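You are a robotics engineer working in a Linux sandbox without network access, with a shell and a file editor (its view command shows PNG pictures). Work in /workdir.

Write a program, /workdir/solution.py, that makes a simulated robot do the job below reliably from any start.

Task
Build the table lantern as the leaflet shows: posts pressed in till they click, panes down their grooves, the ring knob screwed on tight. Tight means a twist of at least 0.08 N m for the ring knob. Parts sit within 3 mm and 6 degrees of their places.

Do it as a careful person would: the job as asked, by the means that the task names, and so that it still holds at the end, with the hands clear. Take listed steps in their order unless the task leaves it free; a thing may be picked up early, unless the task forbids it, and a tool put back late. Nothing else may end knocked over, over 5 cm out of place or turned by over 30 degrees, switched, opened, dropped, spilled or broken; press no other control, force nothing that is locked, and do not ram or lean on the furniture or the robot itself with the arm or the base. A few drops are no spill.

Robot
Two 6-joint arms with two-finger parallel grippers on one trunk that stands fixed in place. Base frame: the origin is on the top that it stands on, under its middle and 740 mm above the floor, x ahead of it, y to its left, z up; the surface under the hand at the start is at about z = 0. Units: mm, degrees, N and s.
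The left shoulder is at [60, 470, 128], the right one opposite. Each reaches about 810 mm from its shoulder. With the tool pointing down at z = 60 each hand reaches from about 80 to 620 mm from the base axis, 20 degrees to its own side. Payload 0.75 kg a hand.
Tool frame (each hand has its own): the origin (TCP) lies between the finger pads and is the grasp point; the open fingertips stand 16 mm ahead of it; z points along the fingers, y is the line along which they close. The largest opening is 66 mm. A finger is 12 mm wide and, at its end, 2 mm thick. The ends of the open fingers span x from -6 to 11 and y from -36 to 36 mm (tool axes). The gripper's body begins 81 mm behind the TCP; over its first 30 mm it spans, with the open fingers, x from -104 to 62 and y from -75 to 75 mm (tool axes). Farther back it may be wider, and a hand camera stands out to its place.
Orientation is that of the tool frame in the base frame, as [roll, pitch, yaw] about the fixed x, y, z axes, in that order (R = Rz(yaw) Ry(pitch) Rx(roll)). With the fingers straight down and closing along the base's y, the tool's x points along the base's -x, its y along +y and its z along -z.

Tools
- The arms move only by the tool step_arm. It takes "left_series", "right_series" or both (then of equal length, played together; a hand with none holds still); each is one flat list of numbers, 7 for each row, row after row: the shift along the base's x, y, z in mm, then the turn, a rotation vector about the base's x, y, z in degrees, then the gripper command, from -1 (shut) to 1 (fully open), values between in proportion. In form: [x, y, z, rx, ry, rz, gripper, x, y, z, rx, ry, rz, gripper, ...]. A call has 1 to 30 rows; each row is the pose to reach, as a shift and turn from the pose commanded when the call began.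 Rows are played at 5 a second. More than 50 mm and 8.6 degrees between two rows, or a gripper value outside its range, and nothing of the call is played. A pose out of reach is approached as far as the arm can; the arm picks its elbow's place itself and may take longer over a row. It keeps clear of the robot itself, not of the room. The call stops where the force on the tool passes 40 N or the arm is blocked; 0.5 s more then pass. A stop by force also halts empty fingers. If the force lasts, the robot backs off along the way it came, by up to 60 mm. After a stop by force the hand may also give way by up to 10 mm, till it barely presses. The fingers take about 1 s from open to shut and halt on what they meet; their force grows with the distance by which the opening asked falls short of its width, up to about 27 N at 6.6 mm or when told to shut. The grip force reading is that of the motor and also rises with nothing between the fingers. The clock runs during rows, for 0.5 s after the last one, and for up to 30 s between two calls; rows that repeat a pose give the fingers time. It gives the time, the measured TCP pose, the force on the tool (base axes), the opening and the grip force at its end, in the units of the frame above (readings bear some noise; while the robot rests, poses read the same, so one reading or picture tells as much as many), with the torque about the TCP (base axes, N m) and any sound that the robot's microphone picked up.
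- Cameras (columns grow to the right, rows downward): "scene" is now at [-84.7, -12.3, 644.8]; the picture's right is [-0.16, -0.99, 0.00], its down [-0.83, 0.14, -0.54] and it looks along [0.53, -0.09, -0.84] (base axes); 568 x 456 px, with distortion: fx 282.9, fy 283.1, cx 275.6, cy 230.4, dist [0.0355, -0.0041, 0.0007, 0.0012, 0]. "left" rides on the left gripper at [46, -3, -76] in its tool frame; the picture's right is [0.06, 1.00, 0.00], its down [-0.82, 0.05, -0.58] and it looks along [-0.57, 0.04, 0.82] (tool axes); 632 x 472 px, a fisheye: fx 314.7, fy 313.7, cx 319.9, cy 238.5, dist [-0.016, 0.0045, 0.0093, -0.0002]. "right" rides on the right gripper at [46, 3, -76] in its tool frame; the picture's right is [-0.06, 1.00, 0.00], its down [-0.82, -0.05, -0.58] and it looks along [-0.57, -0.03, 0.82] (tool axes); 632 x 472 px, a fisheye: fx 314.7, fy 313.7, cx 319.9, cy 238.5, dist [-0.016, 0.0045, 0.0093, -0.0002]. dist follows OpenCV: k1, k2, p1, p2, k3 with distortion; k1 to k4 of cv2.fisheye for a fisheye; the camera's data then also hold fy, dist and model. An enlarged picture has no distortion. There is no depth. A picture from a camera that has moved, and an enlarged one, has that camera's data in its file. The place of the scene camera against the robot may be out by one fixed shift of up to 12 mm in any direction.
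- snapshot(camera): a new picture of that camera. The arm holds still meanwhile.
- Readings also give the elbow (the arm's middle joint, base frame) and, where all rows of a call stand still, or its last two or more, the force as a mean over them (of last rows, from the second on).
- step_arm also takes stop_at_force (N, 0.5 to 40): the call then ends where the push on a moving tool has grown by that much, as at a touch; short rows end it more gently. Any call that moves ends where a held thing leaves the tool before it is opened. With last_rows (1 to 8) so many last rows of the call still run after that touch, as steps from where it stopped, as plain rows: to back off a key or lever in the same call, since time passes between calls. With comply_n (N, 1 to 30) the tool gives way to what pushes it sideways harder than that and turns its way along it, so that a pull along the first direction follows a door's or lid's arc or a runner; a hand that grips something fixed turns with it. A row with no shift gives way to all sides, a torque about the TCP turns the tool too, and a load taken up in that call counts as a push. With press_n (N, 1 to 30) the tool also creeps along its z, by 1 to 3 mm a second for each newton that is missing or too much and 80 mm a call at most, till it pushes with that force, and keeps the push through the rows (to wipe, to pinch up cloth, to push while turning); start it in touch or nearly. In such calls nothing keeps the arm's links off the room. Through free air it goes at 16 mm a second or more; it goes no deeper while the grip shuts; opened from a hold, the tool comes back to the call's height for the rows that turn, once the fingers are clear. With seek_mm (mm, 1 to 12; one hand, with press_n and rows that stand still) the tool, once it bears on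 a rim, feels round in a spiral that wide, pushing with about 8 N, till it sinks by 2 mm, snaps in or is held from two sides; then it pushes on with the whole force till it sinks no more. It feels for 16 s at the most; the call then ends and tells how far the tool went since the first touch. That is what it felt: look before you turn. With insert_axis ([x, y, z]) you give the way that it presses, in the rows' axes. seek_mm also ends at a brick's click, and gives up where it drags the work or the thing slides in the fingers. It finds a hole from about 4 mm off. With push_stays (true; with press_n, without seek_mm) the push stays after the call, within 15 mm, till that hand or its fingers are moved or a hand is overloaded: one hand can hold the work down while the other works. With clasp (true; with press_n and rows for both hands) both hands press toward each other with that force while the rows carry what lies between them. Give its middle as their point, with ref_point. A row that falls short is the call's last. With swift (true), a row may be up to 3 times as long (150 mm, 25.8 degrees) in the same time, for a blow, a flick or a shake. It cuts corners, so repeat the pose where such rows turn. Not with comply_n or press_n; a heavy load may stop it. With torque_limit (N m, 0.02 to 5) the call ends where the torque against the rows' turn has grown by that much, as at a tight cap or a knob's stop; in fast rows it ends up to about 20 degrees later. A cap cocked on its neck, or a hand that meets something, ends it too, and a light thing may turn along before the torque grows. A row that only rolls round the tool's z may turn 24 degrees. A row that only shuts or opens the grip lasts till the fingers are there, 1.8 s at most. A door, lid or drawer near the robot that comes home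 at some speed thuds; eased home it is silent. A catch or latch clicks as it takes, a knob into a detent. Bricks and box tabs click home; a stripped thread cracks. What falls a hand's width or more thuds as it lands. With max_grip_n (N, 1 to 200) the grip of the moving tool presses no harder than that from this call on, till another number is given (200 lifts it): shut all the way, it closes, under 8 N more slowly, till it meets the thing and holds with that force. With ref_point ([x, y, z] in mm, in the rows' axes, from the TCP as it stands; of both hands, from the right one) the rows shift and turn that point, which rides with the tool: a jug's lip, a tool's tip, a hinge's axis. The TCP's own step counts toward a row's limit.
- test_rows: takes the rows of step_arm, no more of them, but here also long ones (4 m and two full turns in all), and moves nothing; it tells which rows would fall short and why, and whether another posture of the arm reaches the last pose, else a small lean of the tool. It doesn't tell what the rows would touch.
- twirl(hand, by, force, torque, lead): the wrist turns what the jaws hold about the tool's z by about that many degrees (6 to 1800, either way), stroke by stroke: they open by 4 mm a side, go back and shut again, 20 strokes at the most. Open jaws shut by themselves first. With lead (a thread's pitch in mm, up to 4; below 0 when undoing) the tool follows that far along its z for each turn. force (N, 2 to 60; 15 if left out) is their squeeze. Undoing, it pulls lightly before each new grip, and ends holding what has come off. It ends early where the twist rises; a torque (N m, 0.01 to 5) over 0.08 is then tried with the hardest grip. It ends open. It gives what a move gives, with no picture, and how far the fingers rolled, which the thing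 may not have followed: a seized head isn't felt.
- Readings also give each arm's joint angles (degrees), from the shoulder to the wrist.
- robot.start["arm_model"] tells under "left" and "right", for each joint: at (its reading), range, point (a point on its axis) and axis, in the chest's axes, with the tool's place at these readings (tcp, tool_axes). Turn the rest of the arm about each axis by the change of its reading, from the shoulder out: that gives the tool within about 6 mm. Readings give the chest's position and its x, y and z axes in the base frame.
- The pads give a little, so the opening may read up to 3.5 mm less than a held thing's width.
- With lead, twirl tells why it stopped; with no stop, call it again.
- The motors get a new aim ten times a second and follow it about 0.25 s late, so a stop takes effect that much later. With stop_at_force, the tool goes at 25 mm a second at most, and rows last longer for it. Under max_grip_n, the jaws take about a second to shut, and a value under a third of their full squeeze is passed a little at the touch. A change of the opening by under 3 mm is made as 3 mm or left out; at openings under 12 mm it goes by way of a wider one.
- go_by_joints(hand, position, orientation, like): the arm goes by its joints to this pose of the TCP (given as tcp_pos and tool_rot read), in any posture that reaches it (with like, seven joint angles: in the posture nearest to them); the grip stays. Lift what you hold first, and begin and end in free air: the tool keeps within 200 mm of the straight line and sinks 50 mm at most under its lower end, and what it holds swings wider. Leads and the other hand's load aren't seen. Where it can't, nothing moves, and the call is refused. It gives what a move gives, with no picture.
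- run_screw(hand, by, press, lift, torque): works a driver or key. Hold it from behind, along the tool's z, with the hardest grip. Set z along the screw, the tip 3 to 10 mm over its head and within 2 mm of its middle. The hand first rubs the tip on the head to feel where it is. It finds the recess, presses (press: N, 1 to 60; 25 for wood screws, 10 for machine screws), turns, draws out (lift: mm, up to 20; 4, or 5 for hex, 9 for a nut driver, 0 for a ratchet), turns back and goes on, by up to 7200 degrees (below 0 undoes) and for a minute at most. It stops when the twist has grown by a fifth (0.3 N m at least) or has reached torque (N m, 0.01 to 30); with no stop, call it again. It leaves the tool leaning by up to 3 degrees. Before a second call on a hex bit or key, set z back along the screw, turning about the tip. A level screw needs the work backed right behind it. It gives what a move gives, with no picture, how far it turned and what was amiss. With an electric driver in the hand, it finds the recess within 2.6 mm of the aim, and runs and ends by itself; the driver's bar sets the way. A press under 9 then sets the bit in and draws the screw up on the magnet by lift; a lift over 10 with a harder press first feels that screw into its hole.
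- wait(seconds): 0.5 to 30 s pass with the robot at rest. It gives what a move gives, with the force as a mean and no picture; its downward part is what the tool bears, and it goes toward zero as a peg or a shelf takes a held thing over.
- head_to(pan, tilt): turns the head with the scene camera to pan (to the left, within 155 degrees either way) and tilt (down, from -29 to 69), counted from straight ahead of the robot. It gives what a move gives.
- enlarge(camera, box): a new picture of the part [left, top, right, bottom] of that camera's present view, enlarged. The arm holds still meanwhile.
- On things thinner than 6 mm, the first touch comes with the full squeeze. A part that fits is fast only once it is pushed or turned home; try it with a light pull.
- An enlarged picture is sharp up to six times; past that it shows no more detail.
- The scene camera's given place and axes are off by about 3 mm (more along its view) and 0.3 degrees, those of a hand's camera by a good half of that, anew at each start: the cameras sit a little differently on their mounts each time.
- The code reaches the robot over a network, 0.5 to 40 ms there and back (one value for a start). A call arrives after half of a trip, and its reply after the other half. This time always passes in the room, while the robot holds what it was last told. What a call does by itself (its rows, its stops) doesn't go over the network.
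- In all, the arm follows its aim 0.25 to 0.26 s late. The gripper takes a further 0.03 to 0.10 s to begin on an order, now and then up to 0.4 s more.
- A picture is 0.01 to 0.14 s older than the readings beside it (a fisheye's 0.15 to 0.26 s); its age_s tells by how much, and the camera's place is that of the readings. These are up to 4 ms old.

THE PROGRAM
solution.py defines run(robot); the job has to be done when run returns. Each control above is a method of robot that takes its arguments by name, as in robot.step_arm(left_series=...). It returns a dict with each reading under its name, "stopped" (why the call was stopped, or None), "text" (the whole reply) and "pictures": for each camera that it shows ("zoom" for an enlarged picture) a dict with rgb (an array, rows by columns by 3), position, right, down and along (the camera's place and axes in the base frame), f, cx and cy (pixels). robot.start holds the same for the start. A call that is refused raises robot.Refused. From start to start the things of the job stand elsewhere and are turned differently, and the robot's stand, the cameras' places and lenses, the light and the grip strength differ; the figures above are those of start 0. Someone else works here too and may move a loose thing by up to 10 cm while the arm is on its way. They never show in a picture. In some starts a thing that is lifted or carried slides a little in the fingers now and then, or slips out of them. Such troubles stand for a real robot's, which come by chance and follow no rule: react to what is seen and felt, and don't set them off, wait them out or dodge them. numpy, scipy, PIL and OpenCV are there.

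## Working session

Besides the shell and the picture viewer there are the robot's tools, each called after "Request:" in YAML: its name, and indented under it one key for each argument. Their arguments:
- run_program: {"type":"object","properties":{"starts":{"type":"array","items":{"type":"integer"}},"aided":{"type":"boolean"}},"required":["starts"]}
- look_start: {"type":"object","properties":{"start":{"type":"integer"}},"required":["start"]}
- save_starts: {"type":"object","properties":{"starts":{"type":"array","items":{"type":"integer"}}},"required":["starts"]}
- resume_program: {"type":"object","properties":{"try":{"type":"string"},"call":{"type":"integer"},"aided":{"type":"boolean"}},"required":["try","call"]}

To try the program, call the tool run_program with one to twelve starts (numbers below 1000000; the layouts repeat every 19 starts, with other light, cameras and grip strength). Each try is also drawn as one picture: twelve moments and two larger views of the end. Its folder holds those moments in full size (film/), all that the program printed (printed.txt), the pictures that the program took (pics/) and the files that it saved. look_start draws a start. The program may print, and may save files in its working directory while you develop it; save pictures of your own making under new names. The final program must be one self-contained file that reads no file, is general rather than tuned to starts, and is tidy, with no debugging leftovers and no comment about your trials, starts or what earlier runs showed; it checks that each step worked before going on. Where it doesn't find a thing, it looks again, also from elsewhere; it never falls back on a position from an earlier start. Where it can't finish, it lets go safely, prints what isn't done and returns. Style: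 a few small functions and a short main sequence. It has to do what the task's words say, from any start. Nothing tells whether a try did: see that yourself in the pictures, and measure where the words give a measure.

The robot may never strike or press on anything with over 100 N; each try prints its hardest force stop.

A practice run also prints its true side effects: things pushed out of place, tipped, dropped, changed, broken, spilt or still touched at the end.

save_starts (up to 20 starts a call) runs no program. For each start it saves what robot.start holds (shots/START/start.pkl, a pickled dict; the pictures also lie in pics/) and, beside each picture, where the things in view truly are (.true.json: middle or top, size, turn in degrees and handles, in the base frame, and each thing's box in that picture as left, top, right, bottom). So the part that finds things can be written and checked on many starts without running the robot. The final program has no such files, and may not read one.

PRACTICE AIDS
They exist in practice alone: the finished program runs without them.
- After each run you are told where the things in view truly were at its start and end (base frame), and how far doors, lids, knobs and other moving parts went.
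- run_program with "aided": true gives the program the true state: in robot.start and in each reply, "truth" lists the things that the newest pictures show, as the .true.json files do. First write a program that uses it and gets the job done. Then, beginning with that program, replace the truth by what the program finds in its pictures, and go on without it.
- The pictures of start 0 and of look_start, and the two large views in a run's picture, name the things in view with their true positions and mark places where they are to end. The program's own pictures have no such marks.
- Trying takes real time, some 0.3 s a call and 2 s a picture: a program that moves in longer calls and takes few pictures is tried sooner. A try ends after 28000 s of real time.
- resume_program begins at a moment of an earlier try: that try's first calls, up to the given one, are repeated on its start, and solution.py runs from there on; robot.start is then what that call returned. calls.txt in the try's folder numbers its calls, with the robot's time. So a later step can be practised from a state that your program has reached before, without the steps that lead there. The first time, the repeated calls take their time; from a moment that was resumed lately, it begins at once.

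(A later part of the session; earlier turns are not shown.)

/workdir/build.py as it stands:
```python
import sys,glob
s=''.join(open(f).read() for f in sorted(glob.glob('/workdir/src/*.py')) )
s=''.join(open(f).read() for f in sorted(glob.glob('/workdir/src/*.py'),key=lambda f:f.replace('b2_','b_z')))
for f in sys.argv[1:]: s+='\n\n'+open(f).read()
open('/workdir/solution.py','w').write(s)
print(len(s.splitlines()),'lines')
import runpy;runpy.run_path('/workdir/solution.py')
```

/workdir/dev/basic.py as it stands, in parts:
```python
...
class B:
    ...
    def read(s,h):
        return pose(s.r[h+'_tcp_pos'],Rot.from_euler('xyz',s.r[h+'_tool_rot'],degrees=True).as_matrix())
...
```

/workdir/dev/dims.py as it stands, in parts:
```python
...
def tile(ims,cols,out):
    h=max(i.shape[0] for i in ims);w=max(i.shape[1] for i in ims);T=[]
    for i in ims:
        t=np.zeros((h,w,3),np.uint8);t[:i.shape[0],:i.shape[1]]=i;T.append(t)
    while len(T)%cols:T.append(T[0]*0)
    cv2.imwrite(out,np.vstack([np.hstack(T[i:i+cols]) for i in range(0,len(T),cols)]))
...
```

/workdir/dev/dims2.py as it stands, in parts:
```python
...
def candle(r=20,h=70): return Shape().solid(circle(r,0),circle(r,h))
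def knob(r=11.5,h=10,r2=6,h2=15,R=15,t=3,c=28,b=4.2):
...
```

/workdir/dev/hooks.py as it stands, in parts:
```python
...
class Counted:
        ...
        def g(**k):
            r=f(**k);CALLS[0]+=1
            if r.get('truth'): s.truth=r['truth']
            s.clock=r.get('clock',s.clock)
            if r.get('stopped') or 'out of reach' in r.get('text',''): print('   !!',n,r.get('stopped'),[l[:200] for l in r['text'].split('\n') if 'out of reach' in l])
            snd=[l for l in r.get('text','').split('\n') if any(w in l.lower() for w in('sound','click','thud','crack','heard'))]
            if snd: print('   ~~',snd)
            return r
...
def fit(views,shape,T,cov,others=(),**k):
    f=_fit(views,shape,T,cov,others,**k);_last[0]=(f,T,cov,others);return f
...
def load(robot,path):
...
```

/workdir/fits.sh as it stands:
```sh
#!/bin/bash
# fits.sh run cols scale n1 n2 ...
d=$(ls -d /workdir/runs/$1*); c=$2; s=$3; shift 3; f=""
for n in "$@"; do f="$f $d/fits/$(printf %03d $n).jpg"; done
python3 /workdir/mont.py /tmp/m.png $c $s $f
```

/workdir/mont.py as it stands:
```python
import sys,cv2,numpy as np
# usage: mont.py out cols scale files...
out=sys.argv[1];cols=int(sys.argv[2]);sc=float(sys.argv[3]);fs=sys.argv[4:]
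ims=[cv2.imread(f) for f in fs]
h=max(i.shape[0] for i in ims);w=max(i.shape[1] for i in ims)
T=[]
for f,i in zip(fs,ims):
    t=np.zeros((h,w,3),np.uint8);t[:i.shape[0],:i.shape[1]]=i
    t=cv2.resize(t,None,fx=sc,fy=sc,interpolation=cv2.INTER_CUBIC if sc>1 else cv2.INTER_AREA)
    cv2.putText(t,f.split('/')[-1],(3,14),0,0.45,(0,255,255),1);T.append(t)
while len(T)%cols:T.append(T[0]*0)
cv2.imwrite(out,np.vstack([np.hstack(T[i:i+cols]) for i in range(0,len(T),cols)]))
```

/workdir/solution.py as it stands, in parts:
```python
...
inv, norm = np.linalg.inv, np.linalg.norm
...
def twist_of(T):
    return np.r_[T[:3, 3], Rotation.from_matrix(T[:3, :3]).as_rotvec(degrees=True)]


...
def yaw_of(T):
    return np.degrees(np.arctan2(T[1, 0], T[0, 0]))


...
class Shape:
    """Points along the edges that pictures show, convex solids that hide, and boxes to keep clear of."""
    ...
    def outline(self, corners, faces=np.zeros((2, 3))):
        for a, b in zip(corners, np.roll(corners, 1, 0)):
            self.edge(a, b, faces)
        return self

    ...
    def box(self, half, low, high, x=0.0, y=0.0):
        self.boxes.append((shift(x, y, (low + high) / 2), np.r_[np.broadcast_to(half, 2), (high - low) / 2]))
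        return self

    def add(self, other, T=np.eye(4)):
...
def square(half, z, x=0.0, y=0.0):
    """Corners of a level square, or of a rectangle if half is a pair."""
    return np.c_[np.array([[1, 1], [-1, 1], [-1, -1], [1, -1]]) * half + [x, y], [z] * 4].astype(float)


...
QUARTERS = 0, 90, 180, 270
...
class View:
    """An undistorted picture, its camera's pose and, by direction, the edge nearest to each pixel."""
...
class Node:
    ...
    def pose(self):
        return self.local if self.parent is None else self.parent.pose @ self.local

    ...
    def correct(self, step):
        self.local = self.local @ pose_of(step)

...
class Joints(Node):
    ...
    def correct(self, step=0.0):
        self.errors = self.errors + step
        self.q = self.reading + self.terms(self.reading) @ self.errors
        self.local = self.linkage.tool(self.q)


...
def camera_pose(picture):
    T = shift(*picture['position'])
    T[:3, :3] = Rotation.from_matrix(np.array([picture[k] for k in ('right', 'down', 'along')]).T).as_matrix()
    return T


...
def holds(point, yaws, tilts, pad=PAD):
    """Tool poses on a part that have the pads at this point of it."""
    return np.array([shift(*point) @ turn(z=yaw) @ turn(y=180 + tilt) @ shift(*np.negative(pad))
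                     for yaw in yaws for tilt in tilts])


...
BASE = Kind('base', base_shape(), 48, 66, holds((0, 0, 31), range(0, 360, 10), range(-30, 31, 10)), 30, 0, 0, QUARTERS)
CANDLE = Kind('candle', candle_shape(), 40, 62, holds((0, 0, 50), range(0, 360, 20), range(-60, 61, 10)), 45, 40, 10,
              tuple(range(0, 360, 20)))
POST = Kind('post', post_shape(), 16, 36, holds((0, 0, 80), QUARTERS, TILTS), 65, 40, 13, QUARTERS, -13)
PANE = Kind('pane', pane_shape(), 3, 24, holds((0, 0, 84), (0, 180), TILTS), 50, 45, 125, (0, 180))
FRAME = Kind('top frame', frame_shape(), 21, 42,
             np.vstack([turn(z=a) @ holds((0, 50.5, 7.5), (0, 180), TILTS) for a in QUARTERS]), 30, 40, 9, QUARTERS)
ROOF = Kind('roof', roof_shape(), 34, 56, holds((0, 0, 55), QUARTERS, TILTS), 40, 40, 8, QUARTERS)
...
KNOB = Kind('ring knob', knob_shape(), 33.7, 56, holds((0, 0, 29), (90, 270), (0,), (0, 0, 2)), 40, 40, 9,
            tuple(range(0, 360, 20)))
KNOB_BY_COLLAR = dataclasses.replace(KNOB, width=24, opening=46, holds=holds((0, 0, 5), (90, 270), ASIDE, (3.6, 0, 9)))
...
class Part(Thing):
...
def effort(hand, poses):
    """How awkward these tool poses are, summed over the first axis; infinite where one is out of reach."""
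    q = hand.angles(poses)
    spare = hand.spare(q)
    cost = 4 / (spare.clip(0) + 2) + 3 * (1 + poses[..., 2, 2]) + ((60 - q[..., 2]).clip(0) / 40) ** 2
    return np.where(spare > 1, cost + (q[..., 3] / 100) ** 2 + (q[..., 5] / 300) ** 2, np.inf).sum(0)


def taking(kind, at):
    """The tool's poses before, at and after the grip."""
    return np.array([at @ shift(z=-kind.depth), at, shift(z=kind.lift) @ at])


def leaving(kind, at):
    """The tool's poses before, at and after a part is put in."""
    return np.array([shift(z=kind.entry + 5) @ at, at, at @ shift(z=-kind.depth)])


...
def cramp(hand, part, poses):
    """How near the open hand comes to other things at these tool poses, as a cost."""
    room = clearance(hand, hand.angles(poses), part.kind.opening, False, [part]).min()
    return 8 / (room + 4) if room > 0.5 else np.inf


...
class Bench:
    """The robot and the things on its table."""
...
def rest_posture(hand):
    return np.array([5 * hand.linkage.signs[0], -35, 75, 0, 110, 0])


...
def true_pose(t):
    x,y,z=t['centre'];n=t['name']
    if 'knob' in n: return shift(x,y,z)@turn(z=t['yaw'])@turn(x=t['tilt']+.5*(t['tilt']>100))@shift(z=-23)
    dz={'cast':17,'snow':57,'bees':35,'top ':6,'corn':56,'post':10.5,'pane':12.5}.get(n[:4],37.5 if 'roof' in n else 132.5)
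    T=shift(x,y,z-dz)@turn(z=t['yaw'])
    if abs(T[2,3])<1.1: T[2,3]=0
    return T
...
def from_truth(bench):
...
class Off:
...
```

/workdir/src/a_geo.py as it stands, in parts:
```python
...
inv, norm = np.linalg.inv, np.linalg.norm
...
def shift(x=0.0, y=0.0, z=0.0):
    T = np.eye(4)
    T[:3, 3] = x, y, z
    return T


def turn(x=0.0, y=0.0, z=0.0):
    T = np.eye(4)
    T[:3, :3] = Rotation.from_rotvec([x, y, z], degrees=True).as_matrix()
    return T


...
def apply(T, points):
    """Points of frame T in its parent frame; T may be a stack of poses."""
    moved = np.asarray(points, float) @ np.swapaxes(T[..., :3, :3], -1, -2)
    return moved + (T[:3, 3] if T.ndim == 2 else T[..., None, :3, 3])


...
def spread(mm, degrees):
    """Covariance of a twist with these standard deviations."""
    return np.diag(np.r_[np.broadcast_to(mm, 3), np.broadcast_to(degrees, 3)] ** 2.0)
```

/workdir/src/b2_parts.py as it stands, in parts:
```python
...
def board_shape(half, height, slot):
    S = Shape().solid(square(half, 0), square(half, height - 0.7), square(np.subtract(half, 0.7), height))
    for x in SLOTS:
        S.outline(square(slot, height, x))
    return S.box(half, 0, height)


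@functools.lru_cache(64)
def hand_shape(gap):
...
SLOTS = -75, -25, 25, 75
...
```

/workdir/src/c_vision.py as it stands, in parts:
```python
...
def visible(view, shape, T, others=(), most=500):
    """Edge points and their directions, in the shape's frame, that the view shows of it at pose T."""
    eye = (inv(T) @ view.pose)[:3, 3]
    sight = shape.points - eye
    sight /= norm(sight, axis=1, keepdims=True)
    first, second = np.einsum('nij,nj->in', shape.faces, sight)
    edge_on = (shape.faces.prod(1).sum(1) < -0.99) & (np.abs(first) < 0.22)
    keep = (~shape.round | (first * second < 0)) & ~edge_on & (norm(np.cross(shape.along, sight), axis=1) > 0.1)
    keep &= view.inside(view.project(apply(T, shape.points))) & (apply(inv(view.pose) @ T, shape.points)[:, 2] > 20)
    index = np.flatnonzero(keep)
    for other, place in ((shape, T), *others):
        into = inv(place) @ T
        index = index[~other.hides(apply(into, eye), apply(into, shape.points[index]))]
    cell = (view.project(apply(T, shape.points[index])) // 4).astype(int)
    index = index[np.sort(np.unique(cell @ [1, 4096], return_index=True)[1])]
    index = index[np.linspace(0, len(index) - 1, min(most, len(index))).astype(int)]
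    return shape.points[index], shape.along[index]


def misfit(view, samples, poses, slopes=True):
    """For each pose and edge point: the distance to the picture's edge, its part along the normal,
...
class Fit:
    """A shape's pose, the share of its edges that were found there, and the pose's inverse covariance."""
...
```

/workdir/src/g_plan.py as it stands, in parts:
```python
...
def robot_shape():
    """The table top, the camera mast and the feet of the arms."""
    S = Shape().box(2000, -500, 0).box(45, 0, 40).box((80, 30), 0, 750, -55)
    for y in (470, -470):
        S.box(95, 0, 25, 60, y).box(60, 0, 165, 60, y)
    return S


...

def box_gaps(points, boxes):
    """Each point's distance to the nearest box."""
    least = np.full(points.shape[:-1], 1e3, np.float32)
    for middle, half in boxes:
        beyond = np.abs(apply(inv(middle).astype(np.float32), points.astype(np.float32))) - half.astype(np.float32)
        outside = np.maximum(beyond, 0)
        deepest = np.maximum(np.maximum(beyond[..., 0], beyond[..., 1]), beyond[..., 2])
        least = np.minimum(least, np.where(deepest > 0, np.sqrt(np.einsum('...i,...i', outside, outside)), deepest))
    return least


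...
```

View /tmp/m.png

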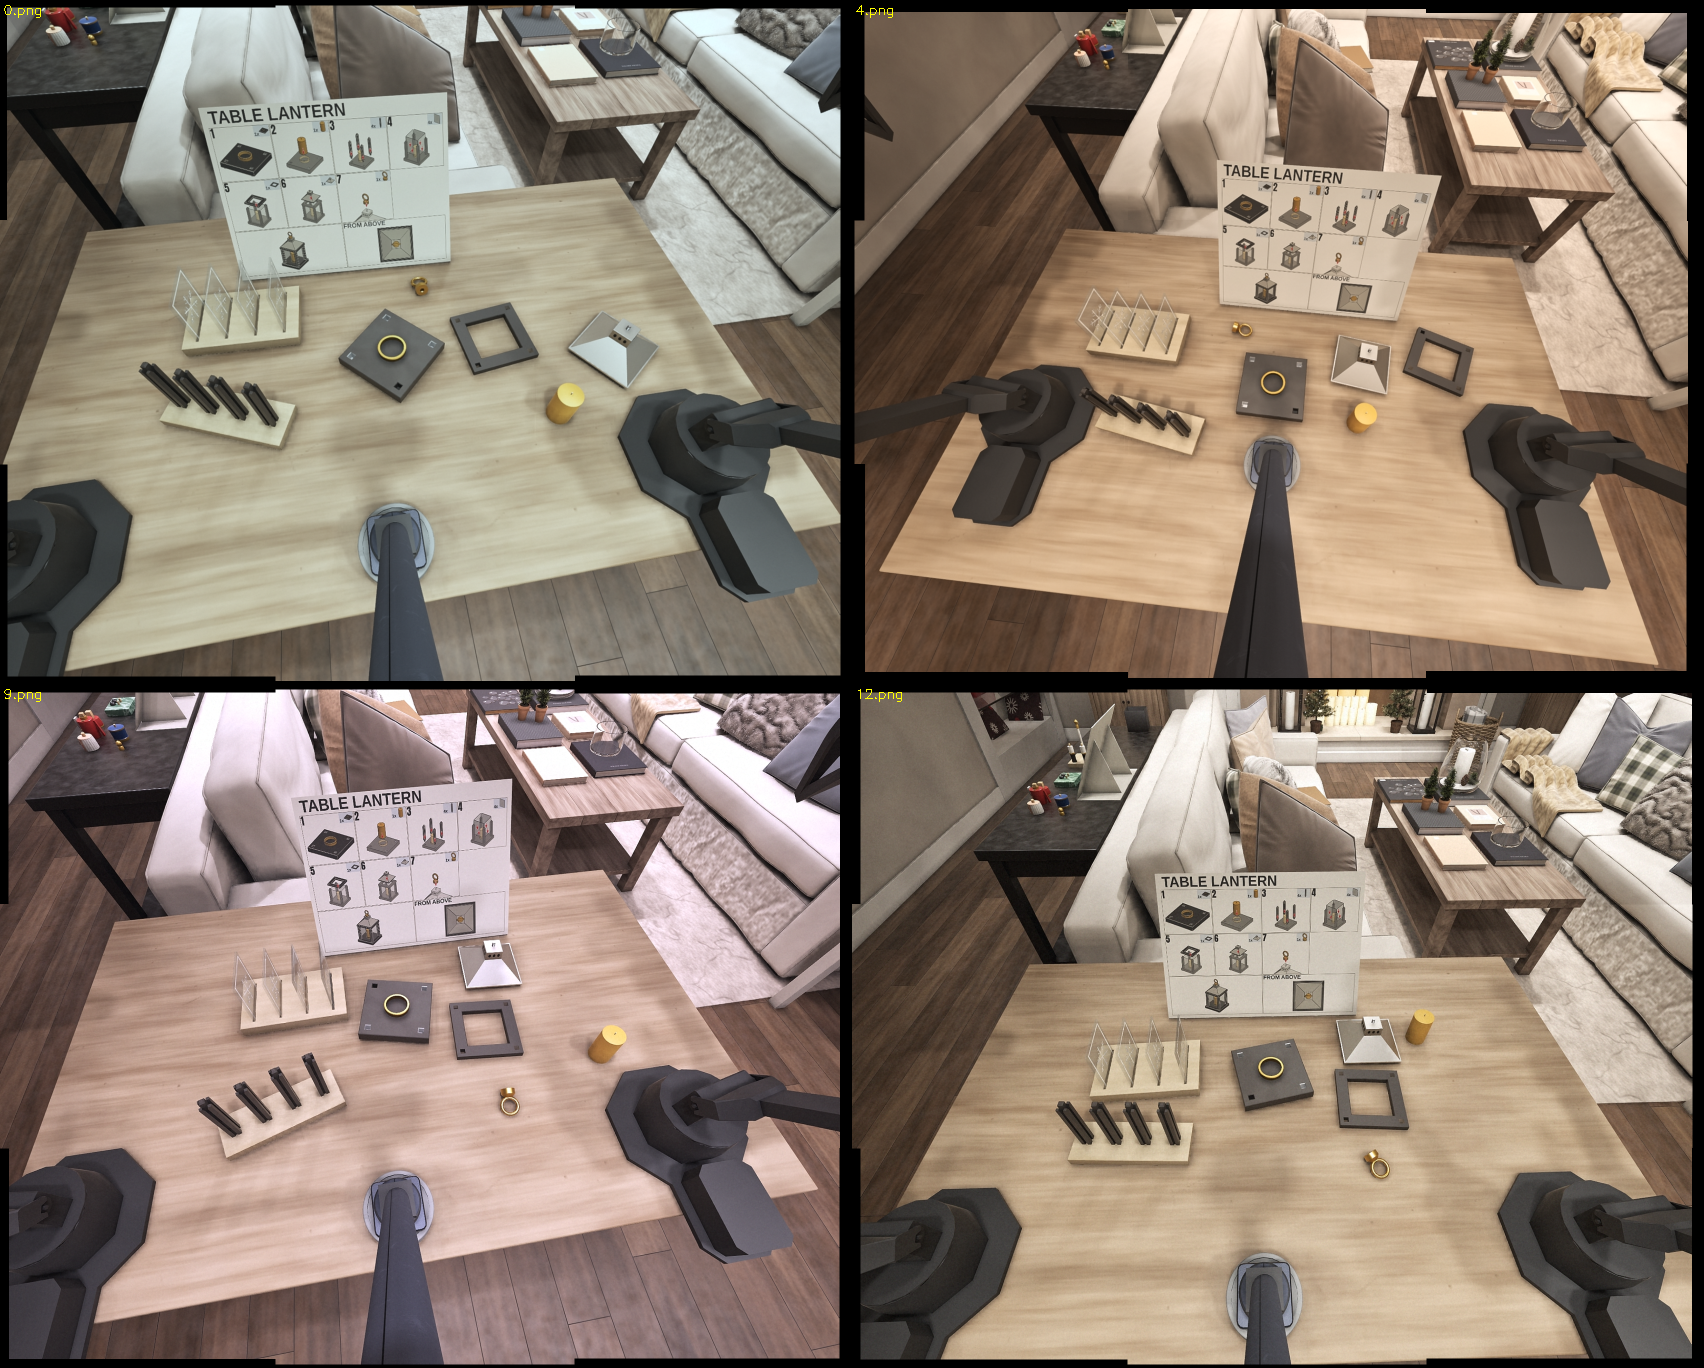

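```bash
cd /workdir && cat > /tmp/k.py <<'EOF'
import pickle,glob,cv2,numpy as np,re,json
ims=[]
for n in range(19):
    st=pickle.load(open(glob.glob(f'/workdir/runs/02[45]_start{n}/tiles.pkl')[0],'rb'))[0];d=st['pictures']['scene'];im=cv2.imread(f'/workdir/pano/{n}.png')
    th=json.load(open(f'/workdir/shots/{n}/pics/000_scene.true.json'))['things']
    for t in th:
        if 'knob' in t['name'] or ('candle' in t['name'] and n==18):
            p=np.array([d['right'],d['down'],d['along']])@(np.array(t['centre'])-d['position']);u,v=(3*d['f']*p[:2]/p[2]+3*np.array([d['cx'],d['cy']])).astype(int)
            r=45 if 'knob' in t['name'] else 130
            c=cv2.resize(im[v-r:v+r,u-r:u+r],(270,270),interpolation=cv2.INTER_CUBIC);cv2.putText(c,f"{n} yaw{t['yaw']} t{t['tilt']}",(3,15),0,.5,(0,0,255));ims.append(c)
            if 'candle' in t['name']: print(t)
cv2.imwrite('/tmp/m.png',np.vstack([np.hstack(ims[i:i+5]) for i in range(0,20,5)]))
EOF
python3 /tmp/k.py
```

```text
{'name': 'beeswax candle', 'centre': [244.0, -462.0, 20.0], 'size': [40.0, 40.0, 70.0], 'yaw': -78.0, 'tilt': 90, 'foot_top_z': [-3.0, 43.0], 'box': [431, 234, 463, 264]}
```

View /tmp/m.png

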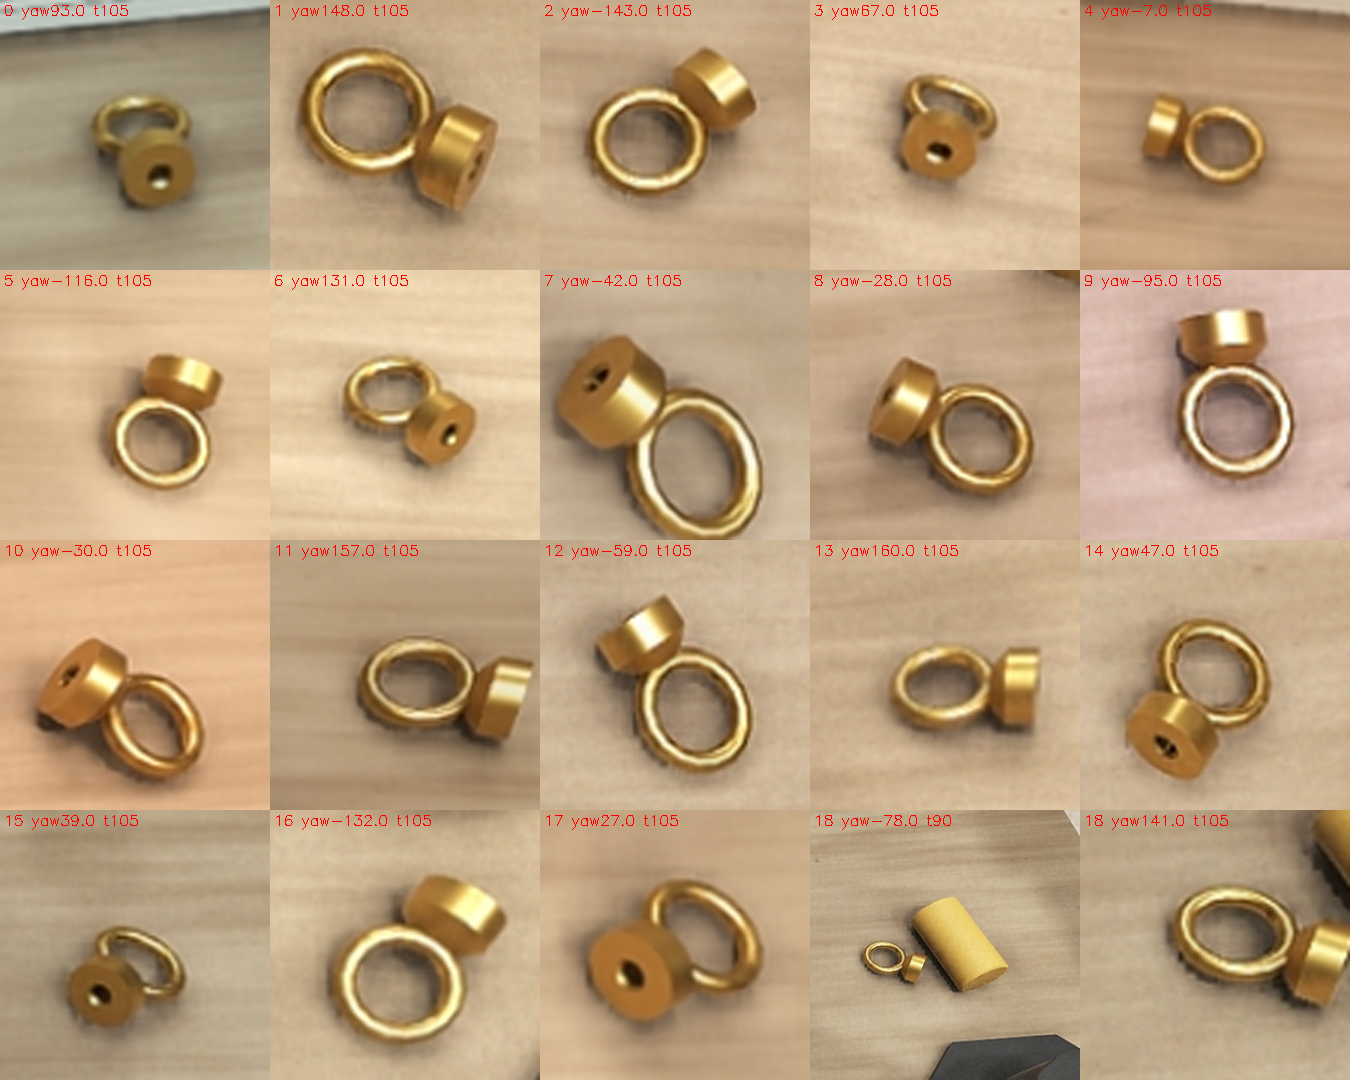

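```bash
cd /workdir && cat > /tmp/k.py <<'EOF'
exec(open('/workdir/solution.py').read())
import glob,json
def pano(n):
    st=_pk.load(open(glob.glob(f'/workdir/runs/02[45]_start{n}/tiles.pkl')[0],'rb'))[0];d=st['pictures']['scene']
    return View(dict(rgb=cv2.imread(f'/workdir/pano/{n}.png')[:,:,::-1],f=3*d['f'],cx=3*d['cx'],cy=3*d['cy']),camera_pose(d)),json.load(open(f'/workdir/shots/{n}/pics/000_scene.true.json'))['things']
for n,c in {0:[(199,108),(447,93),(450,261),(240,277)],4:[(1217-852,161),(1441-852,176),(1399-852,317),(1220-852,304)],9:[(292,799-684),(512,779-684),(507,934-684),(321,953-684)]}.items():
    v,th=pano(n);T=true_pose([t for t in th if 'leaflet' in t['name']][0]);E=inv(T)@v.pose
    out=[]
    for (u,w),z in zip(c,(265,265,5,5)):
        r=E[:3,:3]@np.r_[(2*np.array([u,w])-v.centre)/v.f,1];out.append(E[:3,3]+r*(z-E[2,3])/r[2])
    print(n,np.array(out).round().tolist())
EOF
python3 /tmp/k.py; grep -n "candle" runs/014_start3/printed.txt | head -8
```

```text
0 [[-205.0, 55.0, 265.0], [213.0, 51.0, 265.0], [212.0, -95.0, 5.0], [-213.0, -85.0, 5.0]]
4 [[-214.0, 52.0, 265.0], [208.0, 53.0, 265.0], [212.0, -88.0, 5.0], [-214.0, -98.0, 5.0]]
9 [[-205.0, 47.0, 265.0], [211.0, 55.0, 265.0], [212.0, -93.0, 5.0], [-208.0, -86.0, 5.0]]
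6:  [005 c10] scene>candle 0.92 n203 d[-1.9  0.9 -3.2  0.3  0.5 -2.3] chi15 sd[0.7 0.4 1.1 0.2 0.2 1.9]
15:== candle 2.9579382785343804 0.3 [  -0.9   -5.4   60.2 -132.7 -111.3  -11.6]
16:  [013 c25] right>candle 0.95 n132 d[ 2.8 -2.7  1.  -0.6 -0.1  0.1] chi4 sd[0.3 0.1 0.3 0.1 0.2 1.7]
17:  [014 c27] right>candle 0.95 n102 d[-0.3 -0.  -0.6  0.1  0.2  0.9] chi2 sd[0.3 0.2 0.2 0.1 0.2 1.5]
18:  [015 c30] right>candle 0.96 n173 d[ 0.5 -0.1 -0.9 -0.  -0.   1.4] chi3 sd[0.1 0.1 0.1 0.1 0.1 1.4]
20:  [016 c33] right>candle 0.92 n168 d[ 0.1 -0.2  0.3 -0.1  0.   1. ] chi0 sd[0.2 0.2 0.2 0.2 0.2 2.6]
21:  [017 c34] scene>candle 0.91 n71 d[-0.3 -0.   1.6  0.1  0.1 -0.1] chi3 sd[0.7 0.4 1.2 0.3 0.3 2.5]
24:  [019 c36] right>candle 0.90 n145 d[ 0.1  0.2  0.1  0.1 -0.1  0.3] chi1 sd[0.2 0.1 0.2 0.1 0.2 2.3]
```

```bash
cd /workdir && ./fits.sh 014 3 0.9 5 13 14
```

```text
(no output)
```

View /tmp/m.png

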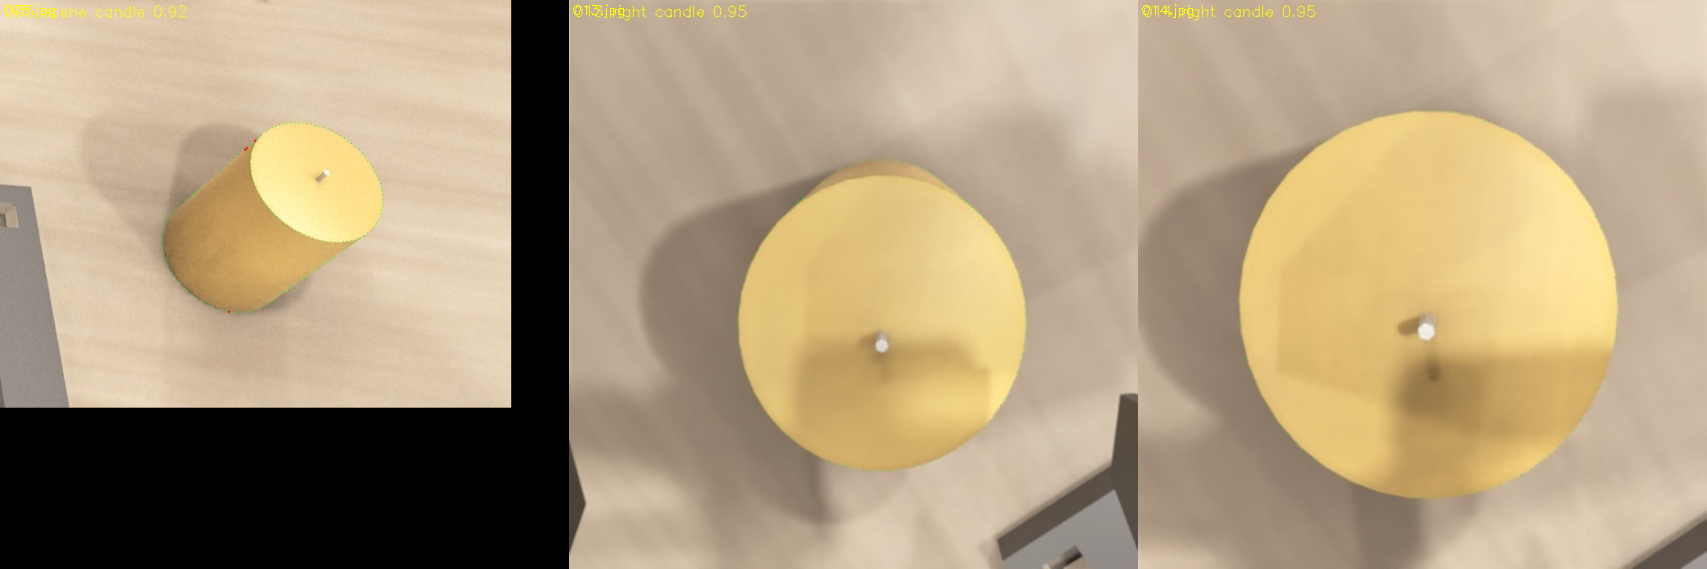

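```bash
cd /workdir && python3 - <<'EOF'
import re
s=open('src/c_vision.py').read()
s+='''

def search(view, shape, rests, others):
    """The best fit of a shape that lies anywhere on the table in one of these resting poses."""
    steps, found = np.array(list(itertools.product(np.arange(-78, 80, 4), repeat=2))), []
    for x, y, rest in itertools.product(range(20, 680, 160), range(-480, 481, 160), rests):
        poses = np.tile(shift(x, y) @ rest, (len(steps), 1, 1))
        points, along = visible(view, shape, poses[0], most=64)
        poses[:, :2, 3] += steps
        for stride, kept in ((4, 80), (1, 1)) if len(points) > 20 else ():
            score = np.exp(-(misfit(view, (points[::stride], along[::stride]), poses, False) / 3.5) ** 2 / 2).mean(1)
            poses = poses[np.argsort(-score)[:kept]]
        if len(poses) == 1 and box_gaps(apply(poses[0], shape.points.mean(0))[None], boxes_of(others)) > 5:
            found.append((score.max(), poses[0]))
    fits = [fit([view], shape, T, turned(T, spread([3, 3, 6], [0.7, 0.7, 5])), others, 200)
            for _, T in sorted(found, key=lambda f: -f[0])[:12]]
    DBG.append((sorted(found, key=lambda f: -f[0])[:12], fits))
    return max(fits, key=lambda f: f.score, default=Fit(np.eye(4)))
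'''
open('src/c_vision.py','w').write(s)
s=open('src/a_geo.py').read()
s+='''

def turned(T, cov):
    """The covariance of a twist along the base frame's axes, in the axes of the pose T."""
    A = np.kron(np.eye(2), T[:3, :3].T)
    return A @ cov @ A.T
'''
open('src/a_geo.py','w').write(s)
s=open('src/g_plan.py').read()
s=s.replace('''def box_gaps(''','''def boxes_of(placed):
    """The boxes of these pairs of a shape and its pose."""
    return [(T @ middle, half) for shape, T in placed for middle, half in shape.boxes]


def box_gaps(''')
open('src/g_plan.py','w').write(s)
s=open('src/b2_parts.py').read()
s=s.replace('''@functools.lru_cache(64)''','''def leaflet_shape():
    sheet = Shape().outline(square((210, 148), 0)).box((210, 148), -5, 0)
    return Shape().add(sheet, shift(0, -19, 135) @ turn(x=61.3)).box((210, 96), 0, 30)


@functools.lru_cache(64)''')
open('src/b2_parts.py','w').write(s)
EOF
python3 build.py dev/hooks.py && cat > dev/srch.py <<'EOF'
exec(open('/workdir/solution.py').read())
import glob,json
DBG=[]
def pano(n):
    st=_pk.load(open(glob.glob(f'/workdir/runs/02[45]_start{n}/tiles.pkl')[0],'rb'))[0];d=st['pictures']['scene']
    return View(dict(rgb=cv2.imread(f'/workdir/pano/{n}.png')[:,:,::-1],f=3*d['f'],cx=3*d['cx'],cy=3*d['cy']),camera_pose(d)),json.load(open(f'/workdir/shots/{n}/pics/000_scene.true.json'))['things']
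R=lambda yaws,T=np.eye(4):[turn(z=a)@T for a in yaws]
pb=board_shape((100,35),21,4.8);qb=board_shape((100,60),25,(2.25,46.6))
for x in SLOTS: pb.add(POST.shape,shift(x,0,20.5));qb.add(PANE.shape,shift(x,0,25)@turn(y=-1.75)@turn(z=90)@shift(z=-18))
items=[('leaflet',leaflet_shape(),R(range(-110,-69,2))),('cast',BASE.shape,R(range(0,90,6))),('post b',pb,R(range(-180,0,5))),('pane b',qb,R(range(-180,0,5))),('roof',ROOF.shape,R(range(0,90,6))),('top',FRAME.shape,R(range(0,90,6))),
 ('bees',CANDLE.shape,R([0])+R(range(0,180,10),shift(-35,0,20)@turn(y=90))),('knob',KNOB.shape,R(range(0,360,15),shift(z=8)@turn(x=105.5)@shift(z=-23)))]
for n in map(int,_sys.argv[1:]):
    v,th=pano(n);others=[(robot_shape(),np.eye(4))];out=[]
    for name,S,rests in items:
        t0=_time.time();f=search(v,S,rests,others);t=[t for t in th if name in t['name']][0]
        mid=lambda T:apply(T,[0,0,{'knob':23,'bees':35}.get(name,0)])[:2]
        e=norm(mid(f.pose)-t['centre'][:2]);found,fits=DBG[-1]
        rank=[i for i,(s,T) in enumerate(found) if norm(mid(T)-t['centre'][:2])<30]
        second=max([g.score for g in fits if norm(mid(g.pose)-t['centre'][:2])>30],default=0)
        out.append(f"{name[:6]} {f.score:.2f}/{second:.2f} e{e:.0f} r{rank[0] if rank else -1} {_time.time()-t0:.0f}s");others.append((S,f.pose))
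    print(n,' | '.join(out),flush=True)
EOF
(python3 dev/srch.py 0 4 & python3 dev/srch.py 18 9; wait)
```

```text
1228 linesTraceback (most recent call last):
  File "/workdir/dev/srch.py", line 15, in <module>
    t0=_time.time();f=search(v,S,rests,others);t=[t for t in th if name in t['name']][0]
                      ~~~~~~^^^^^^^^^^^^^^^^^^
  File "<string>", line 404, in search
TypeError: fit() takes from 4 to 5 positional arguments but 6 were given
Traceback (most recent call last):
  File "/workdir/dev/srch.py", line 15, in <module>
    t0=_time.time();f=search(v,S,rests,others);t=[t for t in th if name in t['name']][0]
                      ~~~~~~^^^^^^^^^^^^^^^^^^
  File "<string>", line 404, in search
TypeError: fit() takes from 4 to 5 positional arguments but 6 were given
```

```bash
cd /workdir && sed -i 's/others, 200)$/others, tries=200)/' src/c_vision.py && python3 build.py dev/hooks.py && export OMP_NUM_THREADS=1 OPENBLAS_NUM_THREADS=1 && (python3 dev/srch.py 0 4 & python3 dev/srch.py 18 9; wait)
```

```text
1228 lines
18 leafle 0.77/0.49 e13 r0 4s | cast 0.86/0.34 e12 r0 4s | post b 0.80/0.55 e12 r0 41s | pane b 0.80/0.45 e12 r0 10s | roof 0.83/0.39 e15 r0 4s | top 0.85/0.20 e12 r0 4s | bees 0.83/0.45 e13 r0 4s | knob 0.67/0.00 e9 r0 7s
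0 leafle 0.79/0.52 e2 r0 4s | cast 0.85/0.38 e3 r0 4s | post b 0.82/0.60 e4 r0 41s | pane b 0.70/0.48 e3 r0 10s | roof 0.75/0.39 e2 r0 4s | top 0.86/0.19 e5 r0 4s | bees 0.95/0.51 e5 r0 4s | knob 0.60/0.00 e3 r0 7s
4 leafle 0.82/0.47 e7 r0 4s | cast 0.88/0.42 e5 r0 4s | post b 0.73/0.52 e5 r0 47s | pane b 0.71/0.39 e5 r0 12s | roof 0.82/0.37 e3 r0 6s | top 0.85/0.31 e4 r0 6s | bees 0.94/0.55 e3 r0 6s | knob 0.60/0.44 e5 r0 7s
9 leafle 0.84/0.52 e4 r0 5s | cast 0.84/0.35 e4 r0 4s | post b 0.82/0.32 e3 r0 47s | pane b 0.76/0.46 e4 r0 12s | roof 0.81/0.40 e6 r0 6s | top 0.86/0.28 e4 r0 5s | bees 0.97/0.59 e8 r0 5s | knob 0.63/0.00 e7 r0 7s
```

```bash
cd /workdir && python3 - <<'EOF'
s=open('src/c_vision.py').read()
s=s.replace('''    index = np.flatnonzero(keep)
    for other''','''    index = np.flatnonzero(keep)[::1 + keep.sum() // (6 * most)]
    for other''')
open('src/c_vision.py','w').write(s)
EOF
python3 build.py dev/hooks.py && cp solution.py /tmp/sol_s.py && sed -i "s#/workdir/solution.py#/tmp/sol_s.py#" dev/srch.py && export OMP_NUM_THREADS=1 OPENBLAS_NUM_THREADS=1 && (python3 dev/srch.py 1 2 3 5 6 7 8 10 > /tmp/s1.txt & python3 dev/srch.py 11 12 13 14 15 16 17 > /tmp/s2.txt; wait); cat /tmp/s1.txt /tmp/s2.txt | sed 's/ r0//g'
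```

```text
1228 lines
1 leafle 0.81/0.37 e5 4s | cast 0.86/0.33 e6 3s | post b 0.75/0.28 e5 11s | pane b 0.75/0.50 e6 10s | roof 0.85/0.32 e6 4s | top 0.81/0.35 e6 4s | bees 0.97/0.60 e7 5s | knob 0.72/0.42 e6 11s
2 leafle 0.81/0.54 e5 8s | cast 0.86/0.38 e7 6s | post b 0.77/0.34 e6 16s | pane b 0.73/0.40 e6 10s | roof 0.90/0.34 e8 4s | top 0.81/0.31 e6 4s | bees 0.94/0.57 e6 4s | knob 0.75/0.35 e5 9s
3 leafle 0.76/0.45 e17 6s | cast 0.87/0.40 e8 4s | post b 0.73/0.31 e9 12s | pane b 0.66/0.48 e7 11s | roof 0.86/0.35 e10 5s | top 0.81/0.30 e8 4s | bees 0.92/0.52 e9 5s | knob 0.54/0.40 e10 10s
5 leafle 0.79/0.46 e12 7s | cast 0.88/0.40 e13 4s | post b 0.79/0.56 e12 14s | pane b 0.67/0.44 e10 11s | roof 0.80/0.47 e11 5s | top 0.91/0.22 e11 4s | bees 0.97/0.56 e11 4s | knob 0.61/0.00 e11 6s
6 leafle 0.81/0.38 e5 5s | cast 0.85/0.42 e2 4s | post b 0.72/0.51 e2 14s | pane b 0.67/0.42 e3 10s | roof 0.76/0.32 e5 5s | top 0.80/0.27 e3 6s | bees 0.95/0.58 e5 6s | knob 0.66/0.39 e3 6s
7 leafle 0.78/0.47 e12 4s | cast 0.86/0.40 e10 4s | post b 0.81/0.30 e11 14s | pane b 0.73/0.49 e11 10s | roof 0.78/0.39 e9 4s | top 0.83/0.27 e10 4s | bees 0.97/0.52 e7 4s | knob 0.68/0.39 e9 6s
8 leafle 0.86/0.53 e7 4s | cast 0.85/0.37 e8 4s | post b 0.79/0.30 e7 13s | pane b 0.74/0.55 e6 9s | roof 0.80/0.44 e7 4s | top 0.81/0.31 e9 4s | bees 0.98/0.53 e7 4s | knob 0.70/0.41 e9 7s
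10 leafle 0.74/0.67 e10 6s | cast 0.86/0.37 e11 6s | post b 0.80/0.31 e9 16s | pane b 0.77/0.51 e8 9s | roof 0.80/0.37 e9 4s | top 0.83/0.31 e11 4s | bees 0.97/0.59 e9 5s | knob 0.73/0.38 e15 6s
11 leafle 0.90/0.00 e12 4s | cast 0.85/0.38 e9 3s | post b 0.82/0.56 e8 11s | pane b 0.72/0.45 e7 10s | roof 0.88/0.35 e8 4s | top 0.81/0.25 e9 5s | bees 0.99/0.52 e9 6s | knob 0.68/0.34 e9 7s
12 leafle 0.77/0.50 e3 6s | cast 0.86/0.33 e3 5s | post b 0.79/0.54 e3 15s | pane b 0.69/0.48 e4 11s | roof 0.77/0.38 e3 6s | top 0.84/0.27 e2 5s | bees 0.86/0.62 e4 5s | knob 0.71/0.40 e2 9s
13 leafle 0.70/0.53 e6 6s | cast 0.84/0.32 e5 6s | post b 0.78/0.25 e5 14s | pane b 0.71/0.51 e6 10s | roof 0.79/0.35 e5 5s | top 0.76/0.25 e3 6s | bees 0.95/0.56 e6 6s | knob 0.68/0.00 e4 8s
14 leafle 0.77/0.00 e7 6s | cast 0.87/0.41 e8 4s | post b 0.84/0.62 e7 13s | pane b 0.71/0.48 e7 12s | roof 0.76/0.39 e4 5s | top 0.86/0.43 e8 5s | bees 0.97/0.54 e4 4s | knob 0.69/0.32 e7 7s
15 leafle 0.86/0.43 e6 4s | cast 0.87/0.37 e6 4s | post b 0.81/0.59 e5 14s | pane b 0.67/0.39 e4 10s | roof 0.85/0.44 e4 4s | top 0.81/0.24 e7 4s | bees 0.88/0.50 e8 5s | knob 0.65/0.37 e13 6s
16 leafle 0.92/0.69 e12 r7 4s | cast 0.85/0.36 e6 4s | post b 0.80/0.58 e6 15s | pane b 0.68/0.43 e6 9s | roof 0.79/0.36 e6 4s | top 0.82/0.26 e6 4s | bees 0.94/0.57 e5 4s | knob 0.65/0.41 e6 6s
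17 leafle 0.74/0.00 e5 5s | cast 0.86/0.37 e3 4s | post b 0.81/0.34 e5 16s | pane b 0.73/0.37 e5 10s | roof 0.76/0.41 e5 5s | top 0.88/0.26 e5 5s | bees 0.96/0.56 e6 4s | knob 0.66/0.37 e3 7s
```

```bash
cd /workdir && cat > dev/site.py <<'EOF'
exec(open('/workdir/solution.py').read())
import json,warnings;warnings.simplefilter('ignore')
PANE.holds=np.vstack([holds((0,0,84),(0,180),range(-25,26,5)),holds((0,0,102),(0,180),(-40,-35,-30,30,35,40))])
KN=dataclasses.replace(KNOB,holds=holds((0,0,29),(0,),(0,),(0,0,4.5)),depth=10)
def bench(n):
    r=Off(n);r.start['truth']=json.load(open(f'/workdir/shots/{n}/pics/000_scene.true.json'))['things'];b=Bench(r);from_truth(b)
    for t in b.belief.nodes:
        if getattr(t,'name','')=='leaflet': t.shape=leaflet_shape()
    if n==18: b.candle.local=shift(244,-462,0)@turn(z=12)@shift(-35,0,20)@turn(y=90)
    for h in b.hands: h.joints.reading=rest_posture(h).astype(float);h.joints.correct()
    return b
def grips(hand,part):
    kind=part.kind;c=effort(hand,taking(kind,part.pose@kind.holds))
    for i in np.flatnonzero(c<np.inf): c[i]+=cramp(hand,part,taking(kind,part.pose@kind.holds[i]))
    return c
def at(hand,kind,c,P):
    ok=c<np.inf
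    if not ok.any(): return np.full(len(P),np.inf)
    H=np.array([turn(z=a)@kind.holds[ok] for a in kind.turns]).reshape(-1,4,4)
    return (effort(hand,leaving(kind,P[:,None]@H))+np.tile(c[ok],len(kind.turns))).min(1)
for n in map(int,_sys.argv[1:]):
    t0=_time.time();b=bench(n);here=b.base.pose
    S=np.array([here]+[shift(x,y)@turn(z=yaw_of(here)+a) for x in range(130,420,10) for y in range(-60,200,10) for a in range(-45,45,5)])
    boxes=boxes_of((t.shape,t.pose) for t in b.belief.nodes if isinstance(t,Thing) and t is not b.base)[1:]
    rim=np.vstack([np.linspace(a,c,8) for a,c in zip(square(66,12),np.roll(square(66,12),1,0))])
    room=box_gaps(apply(S,rim),boxes).min(1);keep=room>8;keep[0]=True;S=S[keep];room=room[keep]
    C=np.zeros((len(S),0));names=[];here_c=[]
    def add(c):
        global S,C,room
        k=c<np.inf;k[0]=True;C=np.c_[C,c][k];S=S[k];room=room[k]
    add(np.min([at(h,KN,np.zeros(1),S@shift(z=209.4)) for h in b.hands],0))
    g=np.median([grips(b.left,p) for p in b.panes],0)
    for a in QUARTERS: add(at(b.left,PANE,g,S@turn(z=a)@shift(0,50,24)))
    for p,z in((b.frame,139.4),(b.roof,143.4)): add(np.min([at(h,p.kind,grips(h,p),S@shift(z=z)) for h in b.hands],0))
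    m=len(S);o=np.r_[0,np.argsort(C.sum(1)+40/room)[:40]];S,C,room=S[o],C[o],room[o]
    add(np.min([at(h,CANDLE,grips(h,b.candle),S@shift(z=24)) for h in b.hands],0))
    i=np.argmin(C.sum(1)+40/room);t=twist_of(S[i]@inv(here))
    kn=[grips(h,Part(b.belief,KNOB_BY_COLLAR,None,b.knob.pose,spread(1,1)) if setattr(b.knob,'kind',KNOB_BY_COLLAR) else b.knob).min() for h in b.hands]
    print(n,m,'here',C[0].sum().round(1),'best',S[i,:2,3],'move',(S[i]-here)[:2,3],t[5].round(),'room',room[i].round(),C[i],'knob',np.array(kn),'worst pane/post pick',max(grips(b.left,p).min() for p in b.panes).round(1),max(grips(b.left,p).min() for p in b.posts).round(1),round(_time.time()-t0),flush=True)
EOF
export OMP_NUM_THREADS=1 OPENBLAS_NUM_THREADS=1 && (python3 dev/site.py 0 1 2 3 4 5 6 7 8 9 > /tmp/s1.txt 2>&1 & python3 dev/site.py 10 11 12 13 14 15 16 17 18 > /tmp/s2.txt 2>&1; wait); cat /tmp/s1.txt /tmp/s2.txt
```

```text
0 764 here inf best [290.  50.] move [-17.  86.] 15.0 room 27.0 [1.1 1.2 1.6 2.2 2.4 3.1 4.2 2.8] knob [inf 1.2] worst pane/post pick 0.7 1.1 7
1 1246 here inf best [270.  50.] move [52. 36.] 35.0 room 42.0 [1.  1.5 2.  2.7 1.7 3.7 3.1 1.8] knob [inf inf] worst pane/post pick 0.8 2.2 8
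2 3103 here 20.3 best [310. 120.] move [25. 25.] -45.0 room 49.0 [0.5 1.6 1.4 1.3 1.5 5.2 3.  5.4] knob [inf 1.4] worst pane/post pick 0.8 7.9 13
3 2780 here inf best [280.  50.] move [68. 24.] 35.0 room 93.0 [1.  1.8 2.5 1.8 1.3 3.6 2.8 2.7] knob [inf 1.2] worst pane/post pick 0.7 2.3 13
4 507 here inf best [270.  70.] move [113.  59.] -0.0 room 19.0 [0.7 1.7 2.2 2.4 1.8 4.1 3.7 4. ] knob [1.4 inf] worst pane/post pick 1.1 4.2 4
5 2461 here 18.5 best [260.  60.] move [-45. -38.] -10.0 room 29.0 [0.9 2.  2.2 1.4 1.4 3.1 2.9 2.7] knob [inf 2.6] worst pane/post pick 0.7 1.2 15
6 3303 here 19.4 best [270.  60.] move [-32. -44.] -25.0 room 45.0 [0.8 1.3 1.8 2.2 1.5 3.9 3.  2. ] knob [inf 1.3] worst pane/post pick 0.7 1.2 17
7 880 here inf best [260.  40.] move [-31.  25.] -5.0 room 39.0 [1.1 1.4 2.  2.8 2.  3.  2.7 2.4] knob [inf inf] worst pane/post pick 0.8 3.0 7
8 1351 here inf best [270.  60.] move [ 60. 103.] -45.0 room 32.0 [0.8 1.8 1.3 1.8 2.2 4.2 3.3 2. ] knob [4.7 1.4] worst pane/post pick 0.8 5.9 8
9 5 here inf best [270. -10.] move [-87.  35.] -25.0 room 13.0 [3.9 5.1 7.9 1.8 2.1 2.2 1.8 3.2] knob [inf 1.9] worst pane/post pick 0.9 1.5 4
10 1 here inf best [215. -37.] move [0. 0.] 0.0 room 37.0 [1.5 2.6 inf inf 2.8 3.1 1.9 2.9] knob [inf 1.5] worst pane/post pick 1.0 2.5 4
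11 2399 here 21.6 best [290.  80.] move [-39. -17.] -35.0 room 43.0 [0.6 1.9 1.5 1.3 1.6 3.5 3.7 2.9] knob [inf 1.4] worst pane/post pick 0.7 3.1 11
12 224 here inf best [270.  30.] move [-99.  53.] -15.0 room 21.0 [1.5 1.8 1.5 2.1 4.5 2.6 2.3 1.7] knob [inf 1.6] worst pane/post pick 0.8 1.0 6
13 911 here inf best [280.  50.] move [-36.  40.] 0.0 room 53.0 [1.  1.7 1.3 1.8 2.5 4.  2.9 2.4] knob [inf 1.1] worst pane/post pick 0.7 2.8 6
14 579 here inf best [290.  50.] move [-85.  33.] -25.0 room 31.0 [1.  1.2 1.6 2.3 2.1 3.  3.4 2. ] knob [inf inf] worst pane/post pick 0.7 3.0 5
15 3615 here inf best [280.  50.] move [-81.   0.] 5.0 room 65.0 [1.  1.3 1.7 2.4 1.8 3.3 2.8 1.8] knob [inf 1.8] worst pane/post pick 0.6 1.6 18
16 2380 here 23.6 best [280.  50.] move [72.  1.] 40.0 room 66.0 [1.  2.  1.4 1.9 2.5 3.9 3.  2.9] knob [inf inf] worst pane/post pick 0.8 1.6 11
17 573 here 29.4 best [240.  50.] move [59. 15.] 20.0 room 27.0 [1.1 1.7 2.8 2.7 1.6 2.9 3.2 2.6] knob [inf inf] worst pane/post pick 0.8 2.2 8
18 671 here inf best [270.  50.] move [-17.  86.] 30.0 room 28.0 [1.  1.5 1.5 2.1 3.2 2.9 2.7 8.2] knob [inf inf] worst pane/post pick 0.8 1.0 8
```

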